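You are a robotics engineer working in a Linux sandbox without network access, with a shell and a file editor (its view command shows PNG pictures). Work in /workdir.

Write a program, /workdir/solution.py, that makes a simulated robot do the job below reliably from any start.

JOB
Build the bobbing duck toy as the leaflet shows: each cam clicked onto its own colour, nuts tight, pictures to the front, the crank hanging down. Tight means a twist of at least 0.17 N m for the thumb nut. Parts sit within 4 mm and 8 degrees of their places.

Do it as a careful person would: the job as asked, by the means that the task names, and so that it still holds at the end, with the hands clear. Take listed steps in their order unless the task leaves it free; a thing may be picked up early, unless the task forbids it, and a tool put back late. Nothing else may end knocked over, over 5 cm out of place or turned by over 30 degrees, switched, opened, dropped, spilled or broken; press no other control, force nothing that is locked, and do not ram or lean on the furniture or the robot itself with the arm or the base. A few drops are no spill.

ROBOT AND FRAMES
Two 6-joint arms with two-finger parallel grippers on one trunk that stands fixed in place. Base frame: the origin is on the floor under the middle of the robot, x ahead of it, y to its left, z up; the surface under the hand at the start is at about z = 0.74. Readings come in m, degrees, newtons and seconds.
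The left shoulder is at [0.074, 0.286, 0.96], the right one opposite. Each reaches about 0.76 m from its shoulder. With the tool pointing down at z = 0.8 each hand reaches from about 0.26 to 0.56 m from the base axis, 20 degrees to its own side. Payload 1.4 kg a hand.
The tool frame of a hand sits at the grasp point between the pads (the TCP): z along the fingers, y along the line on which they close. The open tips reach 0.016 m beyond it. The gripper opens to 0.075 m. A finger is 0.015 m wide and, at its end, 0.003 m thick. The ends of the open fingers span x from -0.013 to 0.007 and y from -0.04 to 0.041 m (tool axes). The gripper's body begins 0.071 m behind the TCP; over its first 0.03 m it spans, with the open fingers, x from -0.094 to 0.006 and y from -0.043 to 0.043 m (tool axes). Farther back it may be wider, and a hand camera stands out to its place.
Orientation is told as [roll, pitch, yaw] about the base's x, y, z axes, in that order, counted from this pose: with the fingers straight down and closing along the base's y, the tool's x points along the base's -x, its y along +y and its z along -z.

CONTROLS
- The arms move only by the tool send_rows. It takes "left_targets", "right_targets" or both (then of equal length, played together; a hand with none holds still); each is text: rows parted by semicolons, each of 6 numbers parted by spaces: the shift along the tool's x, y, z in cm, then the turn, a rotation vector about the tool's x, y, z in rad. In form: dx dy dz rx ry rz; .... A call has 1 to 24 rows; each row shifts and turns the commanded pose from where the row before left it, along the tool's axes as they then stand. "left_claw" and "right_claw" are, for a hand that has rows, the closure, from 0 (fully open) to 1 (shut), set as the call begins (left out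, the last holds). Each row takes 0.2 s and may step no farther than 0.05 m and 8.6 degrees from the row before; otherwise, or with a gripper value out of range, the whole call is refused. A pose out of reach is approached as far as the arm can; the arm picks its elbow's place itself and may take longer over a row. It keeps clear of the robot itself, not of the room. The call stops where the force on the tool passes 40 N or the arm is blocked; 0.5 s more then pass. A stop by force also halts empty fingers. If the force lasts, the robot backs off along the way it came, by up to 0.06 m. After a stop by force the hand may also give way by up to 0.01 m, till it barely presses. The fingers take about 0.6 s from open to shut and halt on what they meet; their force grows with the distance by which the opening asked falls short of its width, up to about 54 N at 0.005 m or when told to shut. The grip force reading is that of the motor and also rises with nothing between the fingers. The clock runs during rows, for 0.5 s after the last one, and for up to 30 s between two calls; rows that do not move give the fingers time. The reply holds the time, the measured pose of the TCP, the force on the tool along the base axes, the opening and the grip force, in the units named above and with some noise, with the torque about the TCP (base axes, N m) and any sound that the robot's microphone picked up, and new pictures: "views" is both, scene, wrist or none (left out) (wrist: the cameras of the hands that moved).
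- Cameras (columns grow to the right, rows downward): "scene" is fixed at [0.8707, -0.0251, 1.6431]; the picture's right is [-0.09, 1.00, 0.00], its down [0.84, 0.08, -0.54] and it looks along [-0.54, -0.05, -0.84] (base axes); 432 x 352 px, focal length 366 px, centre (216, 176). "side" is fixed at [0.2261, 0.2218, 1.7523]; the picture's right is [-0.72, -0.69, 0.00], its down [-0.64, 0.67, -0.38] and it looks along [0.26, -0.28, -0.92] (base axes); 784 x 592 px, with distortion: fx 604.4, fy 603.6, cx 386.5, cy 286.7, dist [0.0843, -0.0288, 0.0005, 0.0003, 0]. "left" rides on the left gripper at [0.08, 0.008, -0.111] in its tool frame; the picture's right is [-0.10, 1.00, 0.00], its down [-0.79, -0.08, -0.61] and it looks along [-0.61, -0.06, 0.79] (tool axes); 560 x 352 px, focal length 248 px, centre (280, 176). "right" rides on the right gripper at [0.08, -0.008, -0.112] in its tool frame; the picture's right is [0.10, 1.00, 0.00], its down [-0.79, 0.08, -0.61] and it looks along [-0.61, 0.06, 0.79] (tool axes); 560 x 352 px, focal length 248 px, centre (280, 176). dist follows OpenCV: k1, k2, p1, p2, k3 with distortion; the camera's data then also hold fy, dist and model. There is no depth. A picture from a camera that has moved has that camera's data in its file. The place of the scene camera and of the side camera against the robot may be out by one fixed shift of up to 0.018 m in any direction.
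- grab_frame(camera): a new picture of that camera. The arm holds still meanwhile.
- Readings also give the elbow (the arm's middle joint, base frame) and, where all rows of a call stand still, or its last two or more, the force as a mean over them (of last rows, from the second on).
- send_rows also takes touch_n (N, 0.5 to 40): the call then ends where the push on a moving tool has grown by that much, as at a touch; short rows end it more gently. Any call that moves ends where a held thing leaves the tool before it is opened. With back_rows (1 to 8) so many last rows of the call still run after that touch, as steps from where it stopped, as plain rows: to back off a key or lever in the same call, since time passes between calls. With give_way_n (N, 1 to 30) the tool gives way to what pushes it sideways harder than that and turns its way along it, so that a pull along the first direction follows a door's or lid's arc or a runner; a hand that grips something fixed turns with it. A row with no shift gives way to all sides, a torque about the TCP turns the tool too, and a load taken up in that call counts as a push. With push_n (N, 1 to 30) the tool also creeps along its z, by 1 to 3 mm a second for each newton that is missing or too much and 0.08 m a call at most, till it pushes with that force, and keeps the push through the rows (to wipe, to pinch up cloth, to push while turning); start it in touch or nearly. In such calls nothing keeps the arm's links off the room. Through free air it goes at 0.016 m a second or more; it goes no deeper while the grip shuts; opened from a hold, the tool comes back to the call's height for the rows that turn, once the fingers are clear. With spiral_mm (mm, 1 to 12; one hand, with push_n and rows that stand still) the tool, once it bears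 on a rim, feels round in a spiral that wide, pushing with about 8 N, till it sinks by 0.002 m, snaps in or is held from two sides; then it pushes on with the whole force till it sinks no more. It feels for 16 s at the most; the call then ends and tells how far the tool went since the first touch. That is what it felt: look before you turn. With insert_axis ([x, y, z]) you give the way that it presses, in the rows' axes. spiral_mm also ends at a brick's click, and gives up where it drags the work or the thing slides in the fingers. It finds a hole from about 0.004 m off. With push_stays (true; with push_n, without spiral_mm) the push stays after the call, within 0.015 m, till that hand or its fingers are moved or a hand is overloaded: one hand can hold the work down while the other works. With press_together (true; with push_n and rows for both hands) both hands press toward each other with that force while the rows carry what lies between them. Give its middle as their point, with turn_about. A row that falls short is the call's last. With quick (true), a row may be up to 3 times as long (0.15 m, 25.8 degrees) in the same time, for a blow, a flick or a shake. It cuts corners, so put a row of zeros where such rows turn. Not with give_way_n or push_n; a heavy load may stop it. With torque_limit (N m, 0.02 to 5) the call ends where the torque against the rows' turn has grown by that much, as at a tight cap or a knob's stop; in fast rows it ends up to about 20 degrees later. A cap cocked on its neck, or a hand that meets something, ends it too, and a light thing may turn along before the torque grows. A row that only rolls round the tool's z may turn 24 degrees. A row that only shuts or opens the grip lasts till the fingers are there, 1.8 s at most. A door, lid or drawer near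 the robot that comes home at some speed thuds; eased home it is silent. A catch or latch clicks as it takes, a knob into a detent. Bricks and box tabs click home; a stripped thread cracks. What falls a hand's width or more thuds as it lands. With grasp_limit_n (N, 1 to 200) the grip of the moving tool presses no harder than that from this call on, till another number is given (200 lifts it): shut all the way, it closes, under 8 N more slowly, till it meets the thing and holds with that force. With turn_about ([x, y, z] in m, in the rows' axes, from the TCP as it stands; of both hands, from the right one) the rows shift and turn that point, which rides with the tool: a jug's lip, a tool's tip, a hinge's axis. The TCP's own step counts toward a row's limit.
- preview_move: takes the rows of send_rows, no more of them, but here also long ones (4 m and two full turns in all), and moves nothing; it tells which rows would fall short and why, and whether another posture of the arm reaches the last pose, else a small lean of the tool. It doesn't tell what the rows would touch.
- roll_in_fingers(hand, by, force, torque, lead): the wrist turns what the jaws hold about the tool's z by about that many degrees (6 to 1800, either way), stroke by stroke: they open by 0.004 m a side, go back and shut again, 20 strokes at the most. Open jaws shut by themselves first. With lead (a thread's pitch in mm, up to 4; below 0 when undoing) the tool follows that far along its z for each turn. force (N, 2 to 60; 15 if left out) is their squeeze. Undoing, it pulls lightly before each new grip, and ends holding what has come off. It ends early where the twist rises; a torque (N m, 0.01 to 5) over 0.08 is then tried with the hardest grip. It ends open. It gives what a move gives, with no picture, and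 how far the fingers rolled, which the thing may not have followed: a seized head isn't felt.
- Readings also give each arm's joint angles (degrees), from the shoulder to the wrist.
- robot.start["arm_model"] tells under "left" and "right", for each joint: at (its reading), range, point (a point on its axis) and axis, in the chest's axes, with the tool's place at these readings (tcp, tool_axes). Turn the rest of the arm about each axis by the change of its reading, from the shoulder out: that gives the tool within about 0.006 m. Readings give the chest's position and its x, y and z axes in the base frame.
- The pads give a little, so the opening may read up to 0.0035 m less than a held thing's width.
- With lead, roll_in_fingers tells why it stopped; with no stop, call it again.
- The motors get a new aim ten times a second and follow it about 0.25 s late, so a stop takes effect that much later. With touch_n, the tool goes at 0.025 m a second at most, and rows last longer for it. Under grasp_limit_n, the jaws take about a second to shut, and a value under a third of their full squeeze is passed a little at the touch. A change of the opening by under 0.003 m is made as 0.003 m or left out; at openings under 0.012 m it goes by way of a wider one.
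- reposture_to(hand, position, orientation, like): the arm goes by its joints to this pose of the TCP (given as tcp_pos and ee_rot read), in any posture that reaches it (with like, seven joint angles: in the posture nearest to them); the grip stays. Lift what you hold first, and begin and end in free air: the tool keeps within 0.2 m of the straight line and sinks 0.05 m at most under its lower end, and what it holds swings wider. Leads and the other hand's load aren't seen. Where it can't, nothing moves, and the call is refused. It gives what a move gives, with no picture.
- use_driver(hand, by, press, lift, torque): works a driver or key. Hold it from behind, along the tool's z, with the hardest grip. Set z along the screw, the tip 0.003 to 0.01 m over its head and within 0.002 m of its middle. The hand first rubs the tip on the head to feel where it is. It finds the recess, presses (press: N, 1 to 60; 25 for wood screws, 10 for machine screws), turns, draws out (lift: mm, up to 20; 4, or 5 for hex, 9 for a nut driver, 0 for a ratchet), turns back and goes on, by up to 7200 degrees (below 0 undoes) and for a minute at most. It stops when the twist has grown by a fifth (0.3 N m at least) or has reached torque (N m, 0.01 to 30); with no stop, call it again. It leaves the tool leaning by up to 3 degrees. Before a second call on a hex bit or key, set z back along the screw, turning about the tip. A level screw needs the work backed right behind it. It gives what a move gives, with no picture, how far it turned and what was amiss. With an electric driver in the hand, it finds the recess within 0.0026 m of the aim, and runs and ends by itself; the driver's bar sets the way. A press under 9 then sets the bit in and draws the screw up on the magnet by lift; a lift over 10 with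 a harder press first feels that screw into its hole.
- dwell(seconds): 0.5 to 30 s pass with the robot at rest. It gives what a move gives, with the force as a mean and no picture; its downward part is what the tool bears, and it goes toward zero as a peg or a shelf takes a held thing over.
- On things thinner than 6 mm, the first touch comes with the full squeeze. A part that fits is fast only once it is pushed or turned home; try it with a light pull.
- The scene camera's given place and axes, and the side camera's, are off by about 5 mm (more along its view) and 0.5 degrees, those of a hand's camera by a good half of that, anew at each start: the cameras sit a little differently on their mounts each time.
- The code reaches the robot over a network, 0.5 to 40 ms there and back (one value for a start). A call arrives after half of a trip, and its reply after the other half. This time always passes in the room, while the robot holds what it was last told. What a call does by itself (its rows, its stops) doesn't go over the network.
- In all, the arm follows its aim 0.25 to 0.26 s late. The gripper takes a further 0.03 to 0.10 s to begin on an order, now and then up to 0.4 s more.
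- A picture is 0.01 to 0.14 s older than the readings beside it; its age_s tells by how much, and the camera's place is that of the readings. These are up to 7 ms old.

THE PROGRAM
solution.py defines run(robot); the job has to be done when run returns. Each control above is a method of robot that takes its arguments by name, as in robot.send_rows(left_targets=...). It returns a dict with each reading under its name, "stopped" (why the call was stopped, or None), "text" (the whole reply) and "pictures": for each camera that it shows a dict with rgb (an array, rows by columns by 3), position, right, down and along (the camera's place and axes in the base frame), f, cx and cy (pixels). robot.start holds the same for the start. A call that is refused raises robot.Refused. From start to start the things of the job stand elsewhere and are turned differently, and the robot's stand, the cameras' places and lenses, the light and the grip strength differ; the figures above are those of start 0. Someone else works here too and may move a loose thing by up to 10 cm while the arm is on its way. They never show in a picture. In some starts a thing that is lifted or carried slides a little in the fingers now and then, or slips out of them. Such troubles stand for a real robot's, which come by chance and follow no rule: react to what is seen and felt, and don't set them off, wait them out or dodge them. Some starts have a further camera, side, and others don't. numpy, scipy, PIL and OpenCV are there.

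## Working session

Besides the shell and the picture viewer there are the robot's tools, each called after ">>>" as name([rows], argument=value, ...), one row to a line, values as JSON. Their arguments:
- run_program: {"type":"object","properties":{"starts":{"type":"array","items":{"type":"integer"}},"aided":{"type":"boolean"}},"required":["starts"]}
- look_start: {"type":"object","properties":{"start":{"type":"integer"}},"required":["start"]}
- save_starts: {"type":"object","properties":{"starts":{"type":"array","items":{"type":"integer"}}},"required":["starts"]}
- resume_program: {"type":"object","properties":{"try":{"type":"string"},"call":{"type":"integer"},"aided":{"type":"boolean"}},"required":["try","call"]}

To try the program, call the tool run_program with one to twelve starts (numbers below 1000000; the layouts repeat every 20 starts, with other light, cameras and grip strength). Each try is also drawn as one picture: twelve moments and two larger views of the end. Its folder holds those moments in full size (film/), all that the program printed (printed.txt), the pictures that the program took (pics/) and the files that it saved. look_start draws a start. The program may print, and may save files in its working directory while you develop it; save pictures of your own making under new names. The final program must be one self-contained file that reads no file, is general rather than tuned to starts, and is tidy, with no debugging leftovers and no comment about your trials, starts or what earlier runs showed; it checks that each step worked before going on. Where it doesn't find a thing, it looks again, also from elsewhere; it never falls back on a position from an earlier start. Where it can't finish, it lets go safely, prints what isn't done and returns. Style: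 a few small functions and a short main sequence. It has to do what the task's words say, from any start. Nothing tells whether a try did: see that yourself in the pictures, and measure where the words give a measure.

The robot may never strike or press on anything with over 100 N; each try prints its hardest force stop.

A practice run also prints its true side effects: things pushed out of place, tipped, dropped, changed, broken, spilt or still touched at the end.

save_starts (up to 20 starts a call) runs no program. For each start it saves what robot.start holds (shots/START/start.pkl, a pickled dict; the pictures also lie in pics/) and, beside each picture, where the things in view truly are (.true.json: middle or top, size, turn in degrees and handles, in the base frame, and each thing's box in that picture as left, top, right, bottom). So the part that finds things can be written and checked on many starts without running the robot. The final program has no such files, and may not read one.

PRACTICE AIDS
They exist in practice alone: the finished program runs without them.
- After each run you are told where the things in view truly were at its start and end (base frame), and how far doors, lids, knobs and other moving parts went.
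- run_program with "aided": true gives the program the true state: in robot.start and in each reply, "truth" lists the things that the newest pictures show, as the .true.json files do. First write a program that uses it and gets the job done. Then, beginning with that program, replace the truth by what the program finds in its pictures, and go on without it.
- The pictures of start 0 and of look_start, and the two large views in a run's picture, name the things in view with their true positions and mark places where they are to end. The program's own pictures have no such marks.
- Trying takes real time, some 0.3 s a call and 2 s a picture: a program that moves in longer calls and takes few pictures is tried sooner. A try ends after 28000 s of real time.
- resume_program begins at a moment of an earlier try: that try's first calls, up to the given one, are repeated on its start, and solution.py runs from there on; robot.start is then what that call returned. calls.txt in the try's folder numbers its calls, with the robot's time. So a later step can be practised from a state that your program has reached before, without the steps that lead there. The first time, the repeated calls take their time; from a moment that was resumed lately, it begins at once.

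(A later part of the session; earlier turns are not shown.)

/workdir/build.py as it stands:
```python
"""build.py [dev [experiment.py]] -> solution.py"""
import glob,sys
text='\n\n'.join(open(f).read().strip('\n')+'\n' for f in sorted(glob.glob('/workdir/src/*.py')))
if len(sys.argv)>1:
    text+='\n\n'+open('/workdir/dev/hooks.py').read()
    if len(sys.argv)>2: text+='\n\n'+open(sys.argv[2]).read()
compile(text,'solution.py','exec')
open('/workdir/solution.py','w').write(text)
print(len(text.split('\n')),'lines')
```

```bash
cd /workdir && ls && wc -l src/* dev/* exp/* && cat build.py
```

```text
build.py
dev
exp
pics
runs
shots
solution.py
src
start0
tmp
     13 src/00_head.py
    123 src/10_geometry.py
    163 src/20_model.py
    102 src/30_vision.py
    105 src/31_edges.py
    108 src/32_fit.py
     82 src/40_kinematics.py
    147 src/45_hand.py
     51 src/50_planning.py
    170 src/60_bench.py
      0 dev/__pycache__
     46 dev/ba.py
     51 dev/ba2.py
     25 dev/basic.py
    106 dev/cal1.pkl
     82 dev/calib0.py
     25 dev/calib1.py
     21 dev/face.py
     33 dev/feas.py
     11 dev/fing.py
     12 dev/fing2.pkl
     41 dev/fing2.py
     15 dev/fing3.py
     72 dev/hooks.py
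     37 dev/kin.py
      7 dev/lib.py
     52 dev/parts1.pkl
     43 dev/parts1.py
     10 dev/t.py
     17 dev/u.py
     14 dev/view.py
     16 exp/e1.py
     26 exp/e2.py
   1826 totalwc: dev/__pycache__: Is a directory
```

```bash
cd /workdir && cat src/00_head.py src/10_geometry.py src/20_model.py
```

```text
"""Builds the bobbing duck toy.

Lengths are in millimetres and poses are 4 x 4 matrices. The kit frame has its
origin on the mat under the middle of the toy, x away from the robot, y to the
left and z up.
"""
import functools
import itertools

import cv2
import numpy as np
from scipy.linalg import block_diag
from scipy.spatial.transform import Rotation
# ------------------------------------------------------------------ geometry

X, Y, Z = np.eye(3)
inverse = np.linalg.inv


def pose(position=(0, 0, 0), rotation=np.eye(3)):
    matrix = np.eye(4)
    matrix[:3, :3], matrix[:3, 3] = rotation, position
    return matrix


def turn(axis, degrees):
    return Rotation.from_rotvec(np.multiply(axis, np.radians(degrees))).as_matrix()


def rotvec(rotation):
    return Rotation.from_matrix(rotation[:3, :3]).as_rotvec()


def apply(matrix, points):
    return np.asarray(points, float) @ matrix[:3, :3].T + matrix[:3, 3]


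def nudged(matrix, step):
    """The pose after a shift and a turn (six numbers) along its own axes."""
    return matrix @ pose(step[:3], Rotation.from_rotvec(step[3:]).as_matrix())


def difference(start, end):
    """The six numbers that nudge one pose into another."""
    relative = inverse(start) @ end
    return np.r_[relative[:3, 3], rotvec(relative)]


def shifted(matrix, shift):
    return pose(shift) @ matrix


def rectangle(u, v, width, height):
    return [(u + a * width / 2, v + b * height / 2) for a, b in ((-1, -1), (1, -1), (1, 1), (-1, 1))]


def arc(u, v, radii, first, last, count):
    angles = np.radians(np.linspace(first, last, count))
    return [tuple(point) for point in np.c_[np.cos(angles), np.sin(angles)] * radii + (u, v)]


def circle(u, v, radius, sides=20):
    return arc(u, v, radius, 0, 360, sides + 1)[:-1]


def mirrored(half):
    """An outline from its half with positive first coordinates."""
    return list(half) + [(-u, v) for u, v in half[::-1] if u > 1e-6]


def wound(outline, sense):
    outline = np.array(outline, float)
    u, v = outline.T
    return outline if sense * (u @ np.roll(v, -1) - v @ np.roll(u, -1)) > 0 else outline[::-1]


class Shape:
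    """A body made of lofts: corners, flat faces and the edges between them."""

    def __init__(self):
        self.corners = np.zeros((0, 3))
        self.edges = np.zeros((0, 4), int)
        self.normals = np.zeros((0, 3))
        self.loops, self.paints = [], []

    def add_face(self, loops, normal, paint):
        self.loops.append(loops)
        self.normals = np.vstack([self.normals, normal / np.linalg.norm(normal)])
        self.paints.append(paint)
        return len(self.loops) - 1

    def add_walls(self, rings, caps, paint):
        """Joins rings of as many corners each, from one cap to the other."""
        count = len(rings[0])
        numbers = len(self.corners) + np.arange(count * len(rings)).reshape(-1, count)
        self.corners = np.vstack([self.corners, *rings])
        self.loops[caps[0]].append(numbers[0])
        self.loops[caps[1]].append(numbers[-1])
        below = np.full(count, caps[0])
        for lower, upper in zip(numbers, numbers[1:]):
            loops = np.c_[lower, np.roll(lower, -1), np.roll(upper, -1), upper]
            a, b, c, d = self.corners[loops.T]
            walls = np.array([self.add_face([loop], normal, paint) for loop, normal in zip(loops, np.cross(c - a, d - b))])
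            self.edges = np.r_[self.edges, np.c_[loops[:, :2], walls, below], np.c_[loops[:, 1:3], walls, np.roll(walls, -1)]]
            below = walls
        self.edges = np.r_[self.edges, np.c_[loops[:, 2:], below, np.full(count, caps[1])]]

    def loft(self, axes, sections, paint, holes=(), ends=None):
        """Adds outlines that are drawn in two axes, each at its level along the third."""
        frame = np.eye(3)[["xyz".index(name) for name in axes]]
        caps = [self.add_face([], sign * frame[2], end) for sign, end in zip((-1, 1), ends or (paint, paint))]

        def ring(level, outline, sense):
            return np.c_[wound(outline, sense * np.linalg.det(frame)), np.full(len(outline), level)] @ frame

        self.add_walls([ring(level, outline, 1) for level, outline in sections], caps, paint)
        for hole in holes:
            self.add_walls([ring(sections[end][0], hole, -1) for end in (0, -1)], caps, "hole")
        return self

    def prism(self, axes, outline, low, high, paint, holes=(), ends=None):
        return self.loft(axes, [(low, outline), (high, outline)], paint, holes, ends)

    def box(self, x, y, length_x, length_y, low, high, paint, holes=(), ends=None):
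        return self.prism("xyz", rectangle(x, y, length_x, length_y), low, high, paint, holes, ends)

    def cloud(self, spacing):
        """Points all over the four-cornered faces."""
        points = [self.corners]
        for loop in (loops[0] for loops in self.loops if len(loops[0]) == 4):
            a, b, c, d = self.corners[loop]
            lengths = np.linalg.norm([[b - a, c - d], [d - a, c - b]], axis=2).max(1)
            s, t = (grid.reshape(-1, 1) for grid in np.meshgrid(*(np.linspace(0, 1, int(n / spacing) + 2) for n in lengths)))
            points.append((a + (b - a) * s) * (1 - t) + (d + (c - d) * s) * t)
        points = np.concatenate(points)
        return points[np.unique(np.round(points / spacing * 2), axis=0, return_index=True)[1]]
# ----------------------------------------------------------------- the things

MAT_HEIGHT = 749.0
MAT_X, MAT_Y = (-180, 160), (-380, 380)
GRID_LINES = np.array([((x, MAT_Y[0], 0), (x, MAT_Y[1], 0)) for x in range(-170, 160, 20)]
                      + [((MAT_X[0], y, 0), (MAT_X[1], y, 0)) for y in range(-370, 380, 20)], float).swapaxes(0, 1)
STUDS = ((16, 80), (16, -80))
SEATS = {"red": 45, "green": 0, "blue": -45}
CAMS = {"red": ((17.9, 17.9), 6.0, 14.4), "green": ((22.0, 15.9), 0.0, 12.3), "blue": ((18.9, 18.9), -5.0, 15.5)}
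BASE_TOP, AXLE, DECK_BOTTOM, DECK_TOP, STUD_TOP = 18.0, 54.0, 88.0, 104.0, 111.0
RACK_TOP, TAB, ROD_LENGTH, SOCKET = 15.0, 13.0, 78.0, 10.0
QUARTER = pose(rotation=turn(Z, 90))
FINGER_SECTIONS = ((-62, -89, 3, 24.5), (-49.8, -65.2, 2, 23.8), (-40, -51.2, 1.7, 20), (-26, -40.4, 1.4, 14.05),
                   (-10.4, -28.1, 0.8, 7.55), (3, -16.3, 0, 5.2), (16, -4.3, 0, 2.8))
FULL_OPENING, PAD = 75.1, np.array([0.0, 0.0, 9.0])


def finger_shape(side):
    return Shape().loft("xyz", [(z, [(x, side * y) for x, y in ((heel, inner), (6.1, inner), (6.1, outer), (heel, outer))])
                                for z, heel, inner, outer in FINGER_SECTIONS], "finger")


FINGERS = {side: finger_shape(side) for side in (1, -1)}
PALM = Shape().box(-44, 0, 100, 90, -92, -62, "finger").box(-44, 0, 60, 60, -150, -92, "finger")
WRIST = Shape().box(-44, 0, 90, 90, -260, -150, "finger").box(28, 0, 84, 24, -130, -118, "finger")
WRIST.box(89, 0, 38, 48, -140, -101, "finger")


def racks_shape():
    shape = Shape().box(125, 270, 26, 190, 0, RACK_TOP, "wood").box(125, -270, 26, 170, 0, RACK_TOP, "wood")
    for x in (-80, -10, 55):
        shape.box(x, 270, 22, 190, 0, RACK_TOP, "wood")
    fork = np.add(mirrored([(16, 0), (16, 46), (5.4, 46), (5.4, 35)]), (120, 0))
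    for y in (115, -85):
        shape.prism("xzy", fork, y - 4.5, y + 4.5, "wood")
    return shape


def base_shape():
    shape = Shape().box(5, 0, 80, 250, 0, BASE_TOP, "wood", [rectangle(0, y, 41, 9.3) for y in (100, -100)])
    slots = [rectangle(-48, y, 4.5, length) for y, length in ((0, 23), (72, 14), (-72, 14))]
    shape.box(-48.5, 0, 27, 250, 0, BASE_TOP, "wood", slots, ("wood", "grass"))
    for stud in STUDS:
        shape.prism("xyz", circle(*stud, 3, 12), BASE_TOP, STUD_TOP, "steel")
    return shape


def cheek_shape():
    half = [(20, -TAB), (20, 0), (29, 0), (29, 70), (8.3, 70), (5.35, 66), (5.35, 31)]
    return Shape().prism("xzy", mirrored(half), -4.5, 4.5, "wood")


def shaft_shape():
    shape = Shape()
    for low, high in ((-94.7, -50.6), (-39.4, -5.6), (5.6, 39.4), (50.6, 94.7)):
        shape.prism("xzy", circle(0, 0, 6.9), low, high, "wood")
    for colour, y in SEATS.items():
        shape.prism("xzy", rectangle(0, 0, 10, 10), y - 5.6, y + 5.6, colour)
    shape.prism("xzy", circle(0, 0, 5), 94.7, 110, "wood").prism("xzy", circle(0, 0, 5), -110, -94.7, "wood")
    shape.prism("xzy", arc(0, 0, 7.9, 0, 180, 9) + arc(0, -22, 7.9, 180, 360, 9), -117, -110, "wood")
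    return shape.prism("xzy", circle(0, -22, 6.7), -141, -117, "red")


def cam_shape(colour):
    radii, middle, foot = CAMS[colour]
    rim = arc(0, middle, radii, -np.degrees(np.arcsin(foot / radii[1])), 90, 12)
    slot = [(5.25, 5.1), (5.25, middle - foot + 2), (6.5, middle - foot)]
    return Shape().prism("xzy", mirrored(slot + rim), -5, 5, colour)


def deck_shape():
    holes = [circle(*stud, 3.65, 12) for stud in STUDS] + [rectangle(0, y, 11, 11) for y in SEATS.values()]
    holes += [rectangle(19, 0, 4.6, 51.2), rectangle(-19, 0, 4.6, 37.3)]
    return Shape().box(0, 0, 58, 224, 0, DECK_TOP - DECK_BOTTOM, "wood", holes, ("wood", "pond"))


def nut_shape():
    return Shape().prism("xyz", circle(0, 0, 12.6, 12), 0, 14, "brass", [circle(0, 0, 3, 12)])


def card_shape(half, tab, paint):
    outline = mirrored([(tab / 2, -TAB), (tab / 2, 0)] + half)
    return Shape().prism("yzx", outline, -2, 2, "card", ends=(paint, "card"))


def wave_shape(length, height, teeth, tab, paint):
    crest = [(length / 2 * (1 - i / teeth), height - 5 * (i % 2)) for i in range(teeth + 1)]
    return card_shape([(length / 2, 0)] + crest, tab, paint)


def frog_shape():
    half = [(22, 0), (23, 4), (21, 7), (16.5, 8), (16, 17), (14, 24)] + arc(8.5, 27.5, 5.5, -10, 170, 6) + [(0, 27.5)]
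    return card_shape(half, 22, "leaf")


def bulrush_shape():
    side = [(13, 0), (15, 31), (13, 39)] + arc(10.3, 49, (4, 8.5), -45, 225, 8) + [(5, 31), (3, 56)]
    return card_shape(side + arc(0, 63, (4, 8.5), -35, 90, 4), 13, "leaf")


def rod_shape():
    return Shape().box(0, 0, 10, 10, 0, ROD_LENGTH, "wood")


def duck_shape():
    breast = [(11, 0), (14.5, 3.5), (15.8, 8.5), (14.7, 13), (11.5, 16.5), (14.3, 18.8), (16, 21.4)]
    head = [(20.5, 22), (22.5, 23.6), (20.5, 25.2)] + arc(8.3, 24.4, 8.2, 10, 215, 10)
    back = [(-4, 18.8), (-11, 16.3), (-18.6, 21.7), (-15.3, 6.5), (-13.8, 3), (-11, 0)]
    return Shape().prism("yzx", breast + head + back, -8.5, 8.5, "yellow")


class Body:
    """A thing in the room; its pose is None as long as it has not been found."""

    def __init__(self, name, shape, place=None):
        self.name, self.shape, self.pose = name, shape, place


class Part(Body):
    """A part of the toy: its place on the base, how far it slides in, and where it can be held."""

    def __init__(self, name, shape, goal, depth, grips, turns=1, rack=None):
        super().__init__(name, shape, rack)
        self.kind = name.split()[-1]
        self.goal, self.depth, self.grips = pose(goal), depth, grips
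        self.symmetries = [pose(rotation=turn(Z, 360 * i / turns)) for i in range(turns)]
        self.mounted = False


def kit_parts():
    """The parts in the order of the leaflet. A grip is a point, a closing direction and a width."""
    cheek_grips = [((0, 0, z), X, 58) for z in (58, 45)] + [((x, 0, 58), Y, 9) for x in (17, -17)]
    parts = [Part(f"{side} cheek", cheek_shape(), (0, 100 * sign, BASE_TOP), TAB, cheek_grips, 2,
                  pose((125, 270 + 50 * sign, RACK_TOP)) @ QUARTER) for side, sign in (("right", -1), ("left", 1))]
    shaft_grips = [((0, y, 0), turn(Y, lean) @ X, 13.8) for y in (-22, 22) for lean in (0, -15, -30)]
    parts.append(Part("crank shaft", shaft_shape(), (0, 0, AXLE), 39, shaft_grips, 1, pose((120, 15, 40))))
    for colour, y in SEATS.items():
        radii, middle, foot = CAMS[colour]
        grips = [((0, 0, max(middle + 0.5 * radii[1], 11)), Y, 10), ((0, 0, middle), X, 2 * radii[0])]
        parts.append(Part(f"{colour} cam", cam_shape(colour), (0, y, AXLE), 7 + foot - middle, grips, 2))
    parts.append(Part("pond deck", deck_shape(), (0, 0, DECK_BOTTOM), STUD_TOP - DECK_BOTTOM, [((0, 0, 10), X, 58)], 1,
                      pose((-135, 0, 0))))
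    nut_grips = [((0, 0, 10), turn(Z, 15 + 30 * i) @ X, 24.3) for i in range(6)]
    for side, stud in zip(("left", "right"), STUDS):
        parts.append(Part(f"{side} nut", nut_shape(), (*stud, DECK_TOP), STUD_TOP - DECK_TOP, nut_grips, 12))
    for paint, x, rack, length, height, teeth, tab in (("teal", -19, -10, 150, 19, 7, 36), ("navy", 19, 55, 112, 30, 5, 50)):
        parts.append(Part(f"{paint} wave", wave_shape(length, height, teeth, tab, paint), (x, 0, DECK_TOP), TAB,
                          [((0, 0, height - 10), X, 4)], 1, pose((rack, 290, RACK_TOP))))
    feet = {colour: AXLE + middle + radii[1] for colour, (radii, middle, _) in CAMS.items()}
    rod_grips = [((0, 0, ROD_LENGTH - 12), axis, 10) for axis in (X, Y)]
    for (colour, y), rack in zip(SEATS.items(), (-210, -270, -330)):
        parts.append(Part(f"{colour} cam's rod", rod_shape(), (0, y, feet[colour]), DECK_TOP - feet[colour], rod_grips, 4,
                          pose((125, rack, 1))))
    for colour, y in SEATS.items():
        parts.append(Part(f"{colour} cam's duck", duck_shape(), (0, y, feet[colour] + ROD_LENGTH - SOCKET), SOCKET,
                          [((0, 0, 12), X, 17)]))
    frog_grips = [((0, 0, 22), X, 4), ((0, 0, 15), Y, 32)]
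    parts.append(Part("card frog", frog_shape(), (-48, 0, BASE_TOP), TAB, frog_grips, 1, pose((-80, 270, RACK_TOP))))
    rush_grips = [((0, 0, 63), X, 4), ((0, 0, 31), Y, 30), ((0, 0, 49), Y, 28.6)]
    for side, sign in (("right", -1), ("left", 1)):
        parts.append(Part(f"{side} bulrush", bulrush_shape(), (-48, 72 * sign, BASE_TOP), TAB, rush_grips, 1,
                          pose((-80, 270 + 65 * sign, RACK_TOP))))
    return parts
```

```bash
cd /workdir && cat src/30_vision.py src/31_edges.py src/32_fit.py
```

```text
# -------------------------------------------------------------------- vision

WIDTH, HEIGHT = 560, 352
NEAR = 12.0
PAINTS = {"mat": (95, 140, 135), "wood": (235, 205, 155), "table": (230, 190, 130),
          "grass": (160, 215, 105), "pond": (150, 205, 240), "hole": (80, 60, 40),
          "steel": (170, 165, 150), "red": (215, 60, 55), "green": (60, 165, 80),
          "blue": (60, 110, 205), "yellow": (245, 185, 45), "brass": (205, 160, 50),
          "teal": (55, 160, 175), "navy": (45, 90, 190), "leaf": (50, 130, 60),
          "card": (200, 200, 190), "finger": (55, 55, 58)}


class Photo:
    """A picture of a hand camera, with the camera's pose in the kit frame."""

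    def __init__(self, picture, place):
        self.rgb = picture["rgb"].astype(np.float32)
        self.focal = picture["f"]
        self.centre = np.array([picture["cx"], picture["cy"]]) - 0.5
        self.pose = place

    def pixels(self, local):
        return local[..., :2] / local[..., 2:] * self.focal + self.centre

    def project(self, points):
        return self.pixels(apply(inverse(self.pose), points))

    def rays(self, pixels):
        flat = (np.asarray(pixels, float) - self.centre) / self.focal
        return np.concatenate([flat, np.ones_like(flat[..., :1])], axis=-1)

    def on_level(self, pixels, height):
        """Where the rays through the pixels meet a level plane."""
        rays = self.rays(pixels) @ self.pose[:3, :3].T
        return self.pose[:3, 3] + rays * (height - self.pose[2, 3]) / rays[..., 2:]

    def colours(self, pixels):
        return cv2.remap(self.rgb, pixels.astype(np.float32), None, cv2.INTER_LINEAR,
                         borderMode=cv2.BORDER_REPLICATE)


def clipped(loop):
    """The part of a loop that lies in front of the camera."""
    if loop[:, 2].min() >= NEAR:
        return loop
    kept = []
    for a, b in zip(loop, np.roll(loop, -1, axis=0)):
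        if a[2] >= NEAR:
            kept.append(a)
        if (a[2] >= NEAR) != (b[2] >= NEAR):
            kept.append(a + (b - a) * (NEAR - a[2]) / (b[2] - a[2]))
    return np.array(kept).reshape(-1, 3)


class Drawing:
    """What a photo should show: the face and the body at every pixel."""

    def __init__(self, photo, bodies):
        self.photo = photo
        self.nearness = np.zeros((HEIGHT, WIDTH), np.float32)
        self.face = np.zeros((HEIGHT, WIDTH), np.int32)
        planes, colours, names, paints = [np.zeros(3)], [PAINTS["table"]], [""], ["table"]
        for body in bodies:
            shape, local = body.shape, inverse(photo.pose) @ body.pose
            corners, normals = apply(local, shape.corners), shape.normals @ local[:3, :3].T
            offsets = (normals * corners[[loops[0][0] for loops in shape.loops]]).sum(1)
            light = 0.62 + 0.38 * (shape.normals @ body.pose[2, :3]).clip(-0.3, 1)
            for i in np.flatnonzero(offsets < -1e-3):
                plane = normals[i] / offsets[i]
                if self.fill([clipped(corners[loop]) for loop in shape.loops[i]], plane, len(planes)):
                    planes.append(plane)
                    colours.append(np.multiply(PAINTS[shape.paints[i]], light[i]))
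                    names.append(body.name)
                    paints.append(shape.paints[i])
        self.planes, self.colours = np.array(planes), np.array(colours, float)
        self.names, self.paints = np.array(names), np.array(paints)

    def fill(self, loops, plane, number):
        loops = [self.photo.pixels(loop) for loop in loops if len(loop) > 2]
        if not loops:
            return False
        left, top = np.maximum(np.floor(loops[0].min(0)), 0).astype(int)
        right, bottom = np.minimum(np.ceil(loops[0].max(0)) + 1, (WIDTH, HEIGHT)).astype(int)
        if right <= left or bottom <= top:
            return False
        inside = np.zeros((bottom - top, right - left), np.uint8)
        cv2.fillPoly(inside, [np.round((loop - (left, top)) * 16).astype(np.int32) for loop in loops], 1, shift=4)
        u = (np.arange(left, right) - self.photo.centre[0]) / self.photo.focal
        v = (np.arange(top, bottom) - self.photo.centre[1]) / self.photo.focal
        nearness = np.minimum(plane[0] * u + (plane[1] * v + plane[2])[:, None], 1 / NEAR)
        window = np.s_[top:bottom, left:right]
        nearer = (inside > 0) & (nearness > self.nearness[window])
        self.nearness[window][nearer] = nearness[nearer]
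        self.face[window][nearer] = number
        return True

    def face_at(self, pixels):
        u, v = np.moveaxis(np.round(pixels).astype(int), -1, 0)
        return self.face[v.clip(0, HEIGHT - 1), u.clip(0, WIDTH - 1)]

    def mask(self, *names):
        return np.isin(self.names, names)[self.face]
class Edges:
    """Points on the visible edges of a body, and how well the photo fits beside each."""

    STEP = 0.5

    def __init__(self, drawing, body, reach, spacing=4.0):
        self.photo, self.body = drawing.photo, body
        found = [outline_points(drawing, body, spacing)]
        found += [grid_points(drawing, 2 * spacing)] if body.name == "mat" and reach <= 6 else []
        self.points, self.across, self.contrast = (np.concatenate(column) for column in zip(*found))
        self.pixels = self.photo.project(self.points)
        self.offsets = np.arange(-reach, reach + self.STEP / 2, self.STEP)
        self.response = self.responses() if len(self.points) else np.zeros((0, len(self.offsets)))

    def responses(self):
        """The strength of the expected step, or of a grid line, at each offset across an edge."""
        offsets = np.arange(-3, len(self.offsets) + 3) * self.STEP + self.offsets[0]
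        spots = self.pixels[:, None] + offsets[:, None] * self.across[:, None]
        along = (self.across @ [[0, 1], [-1, 0]])[:, None]
        profile = np.mean([self.photo.colours(spots + k * along) for k in (-2, -1, 0, 1, 2)], axis=0)
        size = np.linalg.norm(self.contrast, axis=1)
        slope = (profile[:, 5:-1] + profile[:, 4:-2] - profile[:, 2:-4] - profile[:, 1:-5]) / 3
        signed = np.einsum("nlc,nc->nl", slope, self.contrast / np.maximum(size, 1e-9)[:, None])
        step = np.maximum(signed * (size[:, None] > 45), 0.5 * np.linalg.norm(slope, axis=2))
        grey = profile.mean(2)
        line = 1.5 * (2 * grey[:, 3:-3] - grey[:, :-6] - grey[:, 6:]) * (np.abs(grey[:, :-6] - grey[:, 6:]) < 10)
        return np.maximum(np.where(size[:, None] > 0, step, line), 0)

    def peaks(self, count=3):
        """The best few offsets for each point, and how much each is to be believed."""
        before, middle, after = self.response[:, :-2], self.response[:, 1:-1], self.response[:, 2:]
        height = np.where((middle > before) & (middle >= after), middle, 0)
        best = np.argsort(-height, axis=1)[:, :count]
        before, middle, after, height = (np.take_along_axis(a, best, 1) for a in (before, middle, after, height))
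        fraction = 0.5 * (before - after) / np.minimum(before - 2 * middle + after, -1e-6)
        belief = height ** 2 / (height ** 2 + 10 ** 2) * (height / np.maximum(height[:, :1], 1e-6)) ** 0.5
        return self.offsets[best + 1] + self.STEP * fraction.clip(-1, 1), belief

    def found(self):
        """Which of the points lie on an edge in the photo."""
        offsets, belief = self.peaks()
        return ((np.abs(offsets) < 1.2) & (belief > 0.2)).any(1)

    def slopes(self, pivot):
        """How far each point moves across its edge for a nudge of the pivot."""
        local = apply(inverse(self.photo.pose), self.points)
        pull = np.c_[self.across, -(self.across * local[:, :2]).sum(1) / local[:, 2]]
        pull = (pull * self.photo.focal / local[:, 2:]) @ self.photo.pose[:3, :3].T @ pivot[:3, :3]
        return np.c_[pull, np.cross(apply(inverse(pivot), self.points), pull)]


def spaced_points(photo, starts, ends, spacing):
    """Points along segments, evenly spaced in the photo, with the direction across them."""
    to_camera = inverse(photo.pose)
    a, b = apply(to_camera, starts), apply(to_camera, ends)
    low, high = np.zeros(len(a)), np.ones(len(a))
    side, rise = (np.array([WIDTH, HEIGHT]) / 2 - 4) / photo.focal
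    for plane, least in (((1, 0, side), 0), ((-1, 0, side), 0), ((0, 1, rise), 0), ((0, -1, rise), 0), (Z, 2 * NEAR)):
        first, second = a @ plane - least, b @ plane - least
        crossing = first / np.where(first == second, 1e-9, first - second)
        low = np.where(first < 0, np.maximum(low, np.where(second < 0, 1, crossing)), low)
        high = np.where(second < 0, np.minimum(high, crossing), high)
    seen = low < high
    a, b = (a + (b - a) * low[:, None])[seen], (a + (b - a) * high[:, None])[seen]
    span = photo.pixels(b) - photo.pixels(a)
    length = np.linalg.norm(span, axis=1)
    counts = np.where(length > 1.5, np.maximum(np.floor(length / spacing - 0.3), 1), 0).astype(int)
    index = np.repeat(np.arange(len(a)), counts)
    part = ((np.arange(len(index)) - np.repeat(np.cumsum(counts) - counts, counts) + 1) / (counts[index] + 1))[:, None]
    near, far = (1 - part) / a[index, 2:], part / b[index, 2:]
    return (a[index] * near + b[index] * far) / (near + far), (span[index] / length[index, None]) @ [[0, 1], [-1, 0]]


def outline_points(drawing, body, spacing):
    """The visible creases and silhouettes of a body, with the step in colour across them."""
    photo, name, shape, place = drawing.photo, body.name, body.shape, body.pose
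    corners, normals = apply(place, shape.corners), shape.normals @ place[:3, :3].T
    start, end, one, other = shape.edges.T
    sight = corners[start] - photo.pose[:3, 3]
    front, back = (sight * normals[one]).sum(1) < 0, (sight * normals[other]).sum(1) < 0
    crease = (normals[one] * normals[other]).sum(1) < 0.8
    drawn = (front != back) | (front & crease)
    local, across = spaced_points(photo, corners[start[drawn]], corners[end[drawn]], spacing)
    pixels = photo.pixels(local)
    sides = [drawing.face_at(pixels + sign * 1.6 * across) for sign in (-1, 1)]
    gaps = np.array([((drawing.planes[side] * local).sum(1) - 1) * local[:, 2] for side in sides])
    own = np.array([drawing.names[side] == name for side in sides])
    contrast = drawing.colours[sides[1]] - drawing.colours[sides[0]]
    keep = (gaps < np.where(own, 3.0, 0.6)).all(0) & (own & (np.abs(gaps) < 3)).any(0)
    keep &= np.linalg.norm(contrast, axis=1) > 8
    for sign in (-1, 1):
        keep &= (drawing.paints[drawing.face_at(pixels + sign * 4 * across)] != "finger") | name.startswith("finger")
    return apply(photo.pose, local[keep]), across[keep], contrast[keep]


def grid_points(drawing, spacing):
    """The points of the mat's grid lines that lie open and near enough to be seen."""
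    photo = drawing.photo
    local, across = spaced_points(photo, *GRID_LINES, spacing)
    pixels = photo.pixels(local)
    points = apply(photo.pose, local)
    keep = np.linalg.norm(photo.on_level(pixels + across, 0) - points, axis=1) < 2.2
    for k in (-5, 0, 5):
        keep &= drawing.paints[drawing.face_at(pixels + k * across)] == "mat"
    return points[keep], across[keep], np.zeros((keep.sum(), 3))


def covariance(shifts, degrees):
    return np.diag(np.square(np.r_[np.broadcast_to(shifts, 3), np.radians(np.broadcast_to(degrees, 3))]))


def turned_covariance(matrix, rotation):
    """A covariance that is given in outer axes, in the axes of a thing with that rotation."""
    both = np.kron(np.eye(2), rotation[:3, :3])
    return both.T @ matrix @ both


class Guess:
    """The uncertain pose of a body, with the things that move along with it."""

    def __init__(self, body, spread, riders=()):
        self.body, self.spread, self.movers = body, spread, [body, *riders]
        self.total = np.zeros(6)

    def nudge(self, step):
        change = nudged(self.body.pose, step) @ inverse(self.body.pose)
        for mover in self.movers:
            mover.pose = change @ mover.pose
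        self.total += step

    def sense(self, body, photo):
        """One if a nudge moves the body before the camera, minus one if it moves the camera."""
        return (body in self.movers) - (photo in self.movers)

    def slopes(self, edges):
        return self.sense(edges.body, edges.photo) * edges.slopes(self.body.pose)


def rough_step(sets, guess, share, tries=1200):
    """The nudge that brings most edges onto a likely place, searched over a share of the spread."""
    root = np.linalg.cholesky(guess.spread) * share
    slopes = np.concatenate([guess.slopes(edges) for edges in sets]) @ root
    response = np.concatenate([edges.response for edges in sets])
    thinned = np.s_[::max(1, len(slopes) // 300)]
    slopes, merit = slopes[thinned], (response / (response + 20)).astype(np.float32)[thinned]
    rows, middle = np.arange(len(slopes)), merit.shape[1] // 2
    random = np.random.default_rng(0)
    trials = np.r_[np.zeros((1, 6)), random.normal(size=(2 * tries, 6))]
    scale = inverse(np.linalg.cholesky(slopes.T @ slopes / len(slopes) + np.eye(6) * 4.0))
    for blur in (4.0, 3.0, 2.0, 1.2, 0.8):
        width = 2 * round(blur) + 1
        soft = cv2.blur(cv2.dilate(merit, np.ones((1, width))), (width, 1))
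        soft = np.pad(soft - soft.mean(1, keepdims=True), ((0, 0), (1, 1)))
        columns = np.round(trials @ slopes.T / Edges.STEP).astype(int) + middle + 1
        score = soft[rows, columns.clip(0, soft.shape[1] - 1)].mean(1) - 0.003 * (trials ** 2).sum(1)
        best = trials[np.argsort(-score)[:tries // 15]]
        trials = np.r_[best, np.repeat(best, 14, axis=0) + 0.5 * blur * random.normal(size=(14 * len(best), 6)) @ scale]
    return root @ best[0]


def fine_step(sets, guesses, widths):
    """Nudges all the guesses together onto the edges, and notes how sure each of them is then."""
    slopes = np.concatenate([np.hstack([guess.slopes(edges) for guess in guesses]) for edges in sets])
    offsets, belief = (np.concatenate(column) for column in zip(*(edges.peaks() for edges in sets)))
    prior = block_diag(*(inverse(guess.spread) for guess in guesses))
    expected = -np.concatenate([guess.total for guess in guesses])
    step = np.zeros(len(prior))
    for width in np.repeat(widths, 3):
        share = belief * np.exp(-0.5 * ((offsets - (slopes @ step)[:, None]) / width) ** 2)
        share *= belief / (share.sum(1, keepdims=True) + 0.15) / (2 * width) ** 2
        doubt = inverse((slopes.T * share.sum(1)) @ slopes + prior)
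        step = doubt @ (slopes.T @ (share * offsets).sum(1) + prior @ expected)
    for guess, first in zip(guesses, range(0, len(step), 6)):
        guess.nudge(step[first:first + 6])
        guess.doubt = doubt[first:first + 6, first:first + 6]


class Fit:
    """Brings a model of the room into line with a photo, by the edges of some of its bodies."""

    def __init__(self, photo, bodies, watched):
        self.photo, self.bodies, self.watched = photo, bodies, watched
        self.drawing = Drawing(photo, bodies)

    def edges(self, bodies, reach):
        return [Edges(self.drawing, body, reach, 2.5 if isinstance(body, Part) else 4.0) for body in bodies]

    def roughly(self, guess):
        bodies = [body for body in self.watched if guess.sense(body, self.photo)]
        slopes = np.concatenate([guess.slopes(edges) for edges in self.edges(bodies, 1)])
        if len(slopes) < 12:
            return
        scatter = np.sqrt(np.percentile(((slopes @ guess.spread) * slopes).sum(1), 80))
        for share in (1.0, 0.4, 0.15):
            if scatter * share > 1.2:
                sets = self.edges(bodies, int(np.clip(3 * scatter * share, 7, 40)))
                if sum(len(edges.points) for edges in sets) >= 12:
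                    guess.nudge(rough_step(sets, guess, share))
                    self.drawing = Drawing(self.photo, self.bodies)

    def run(self, guesses):
        for guess in guesses:
            self.roughly(guess)
        for reach, widths in ((5, (1.8, 1.1)), (3, (1.0, 0.6))):
            fine_step(self.edges(self.watched, reach), guesses, widths)
            self.drawing = Drawing(self.photo, self.bodies)
        self.found = {edges.body: edges.found() for edges in self.edges(self.watched, 3)}
        return self

    def share(self, *bodies):
        """The share of the bodies' edges that the photo bears out."""
        found = np.concatenate([self.found[body] for body in bodies])
        return found.sum() / (len(found) + 5)
```

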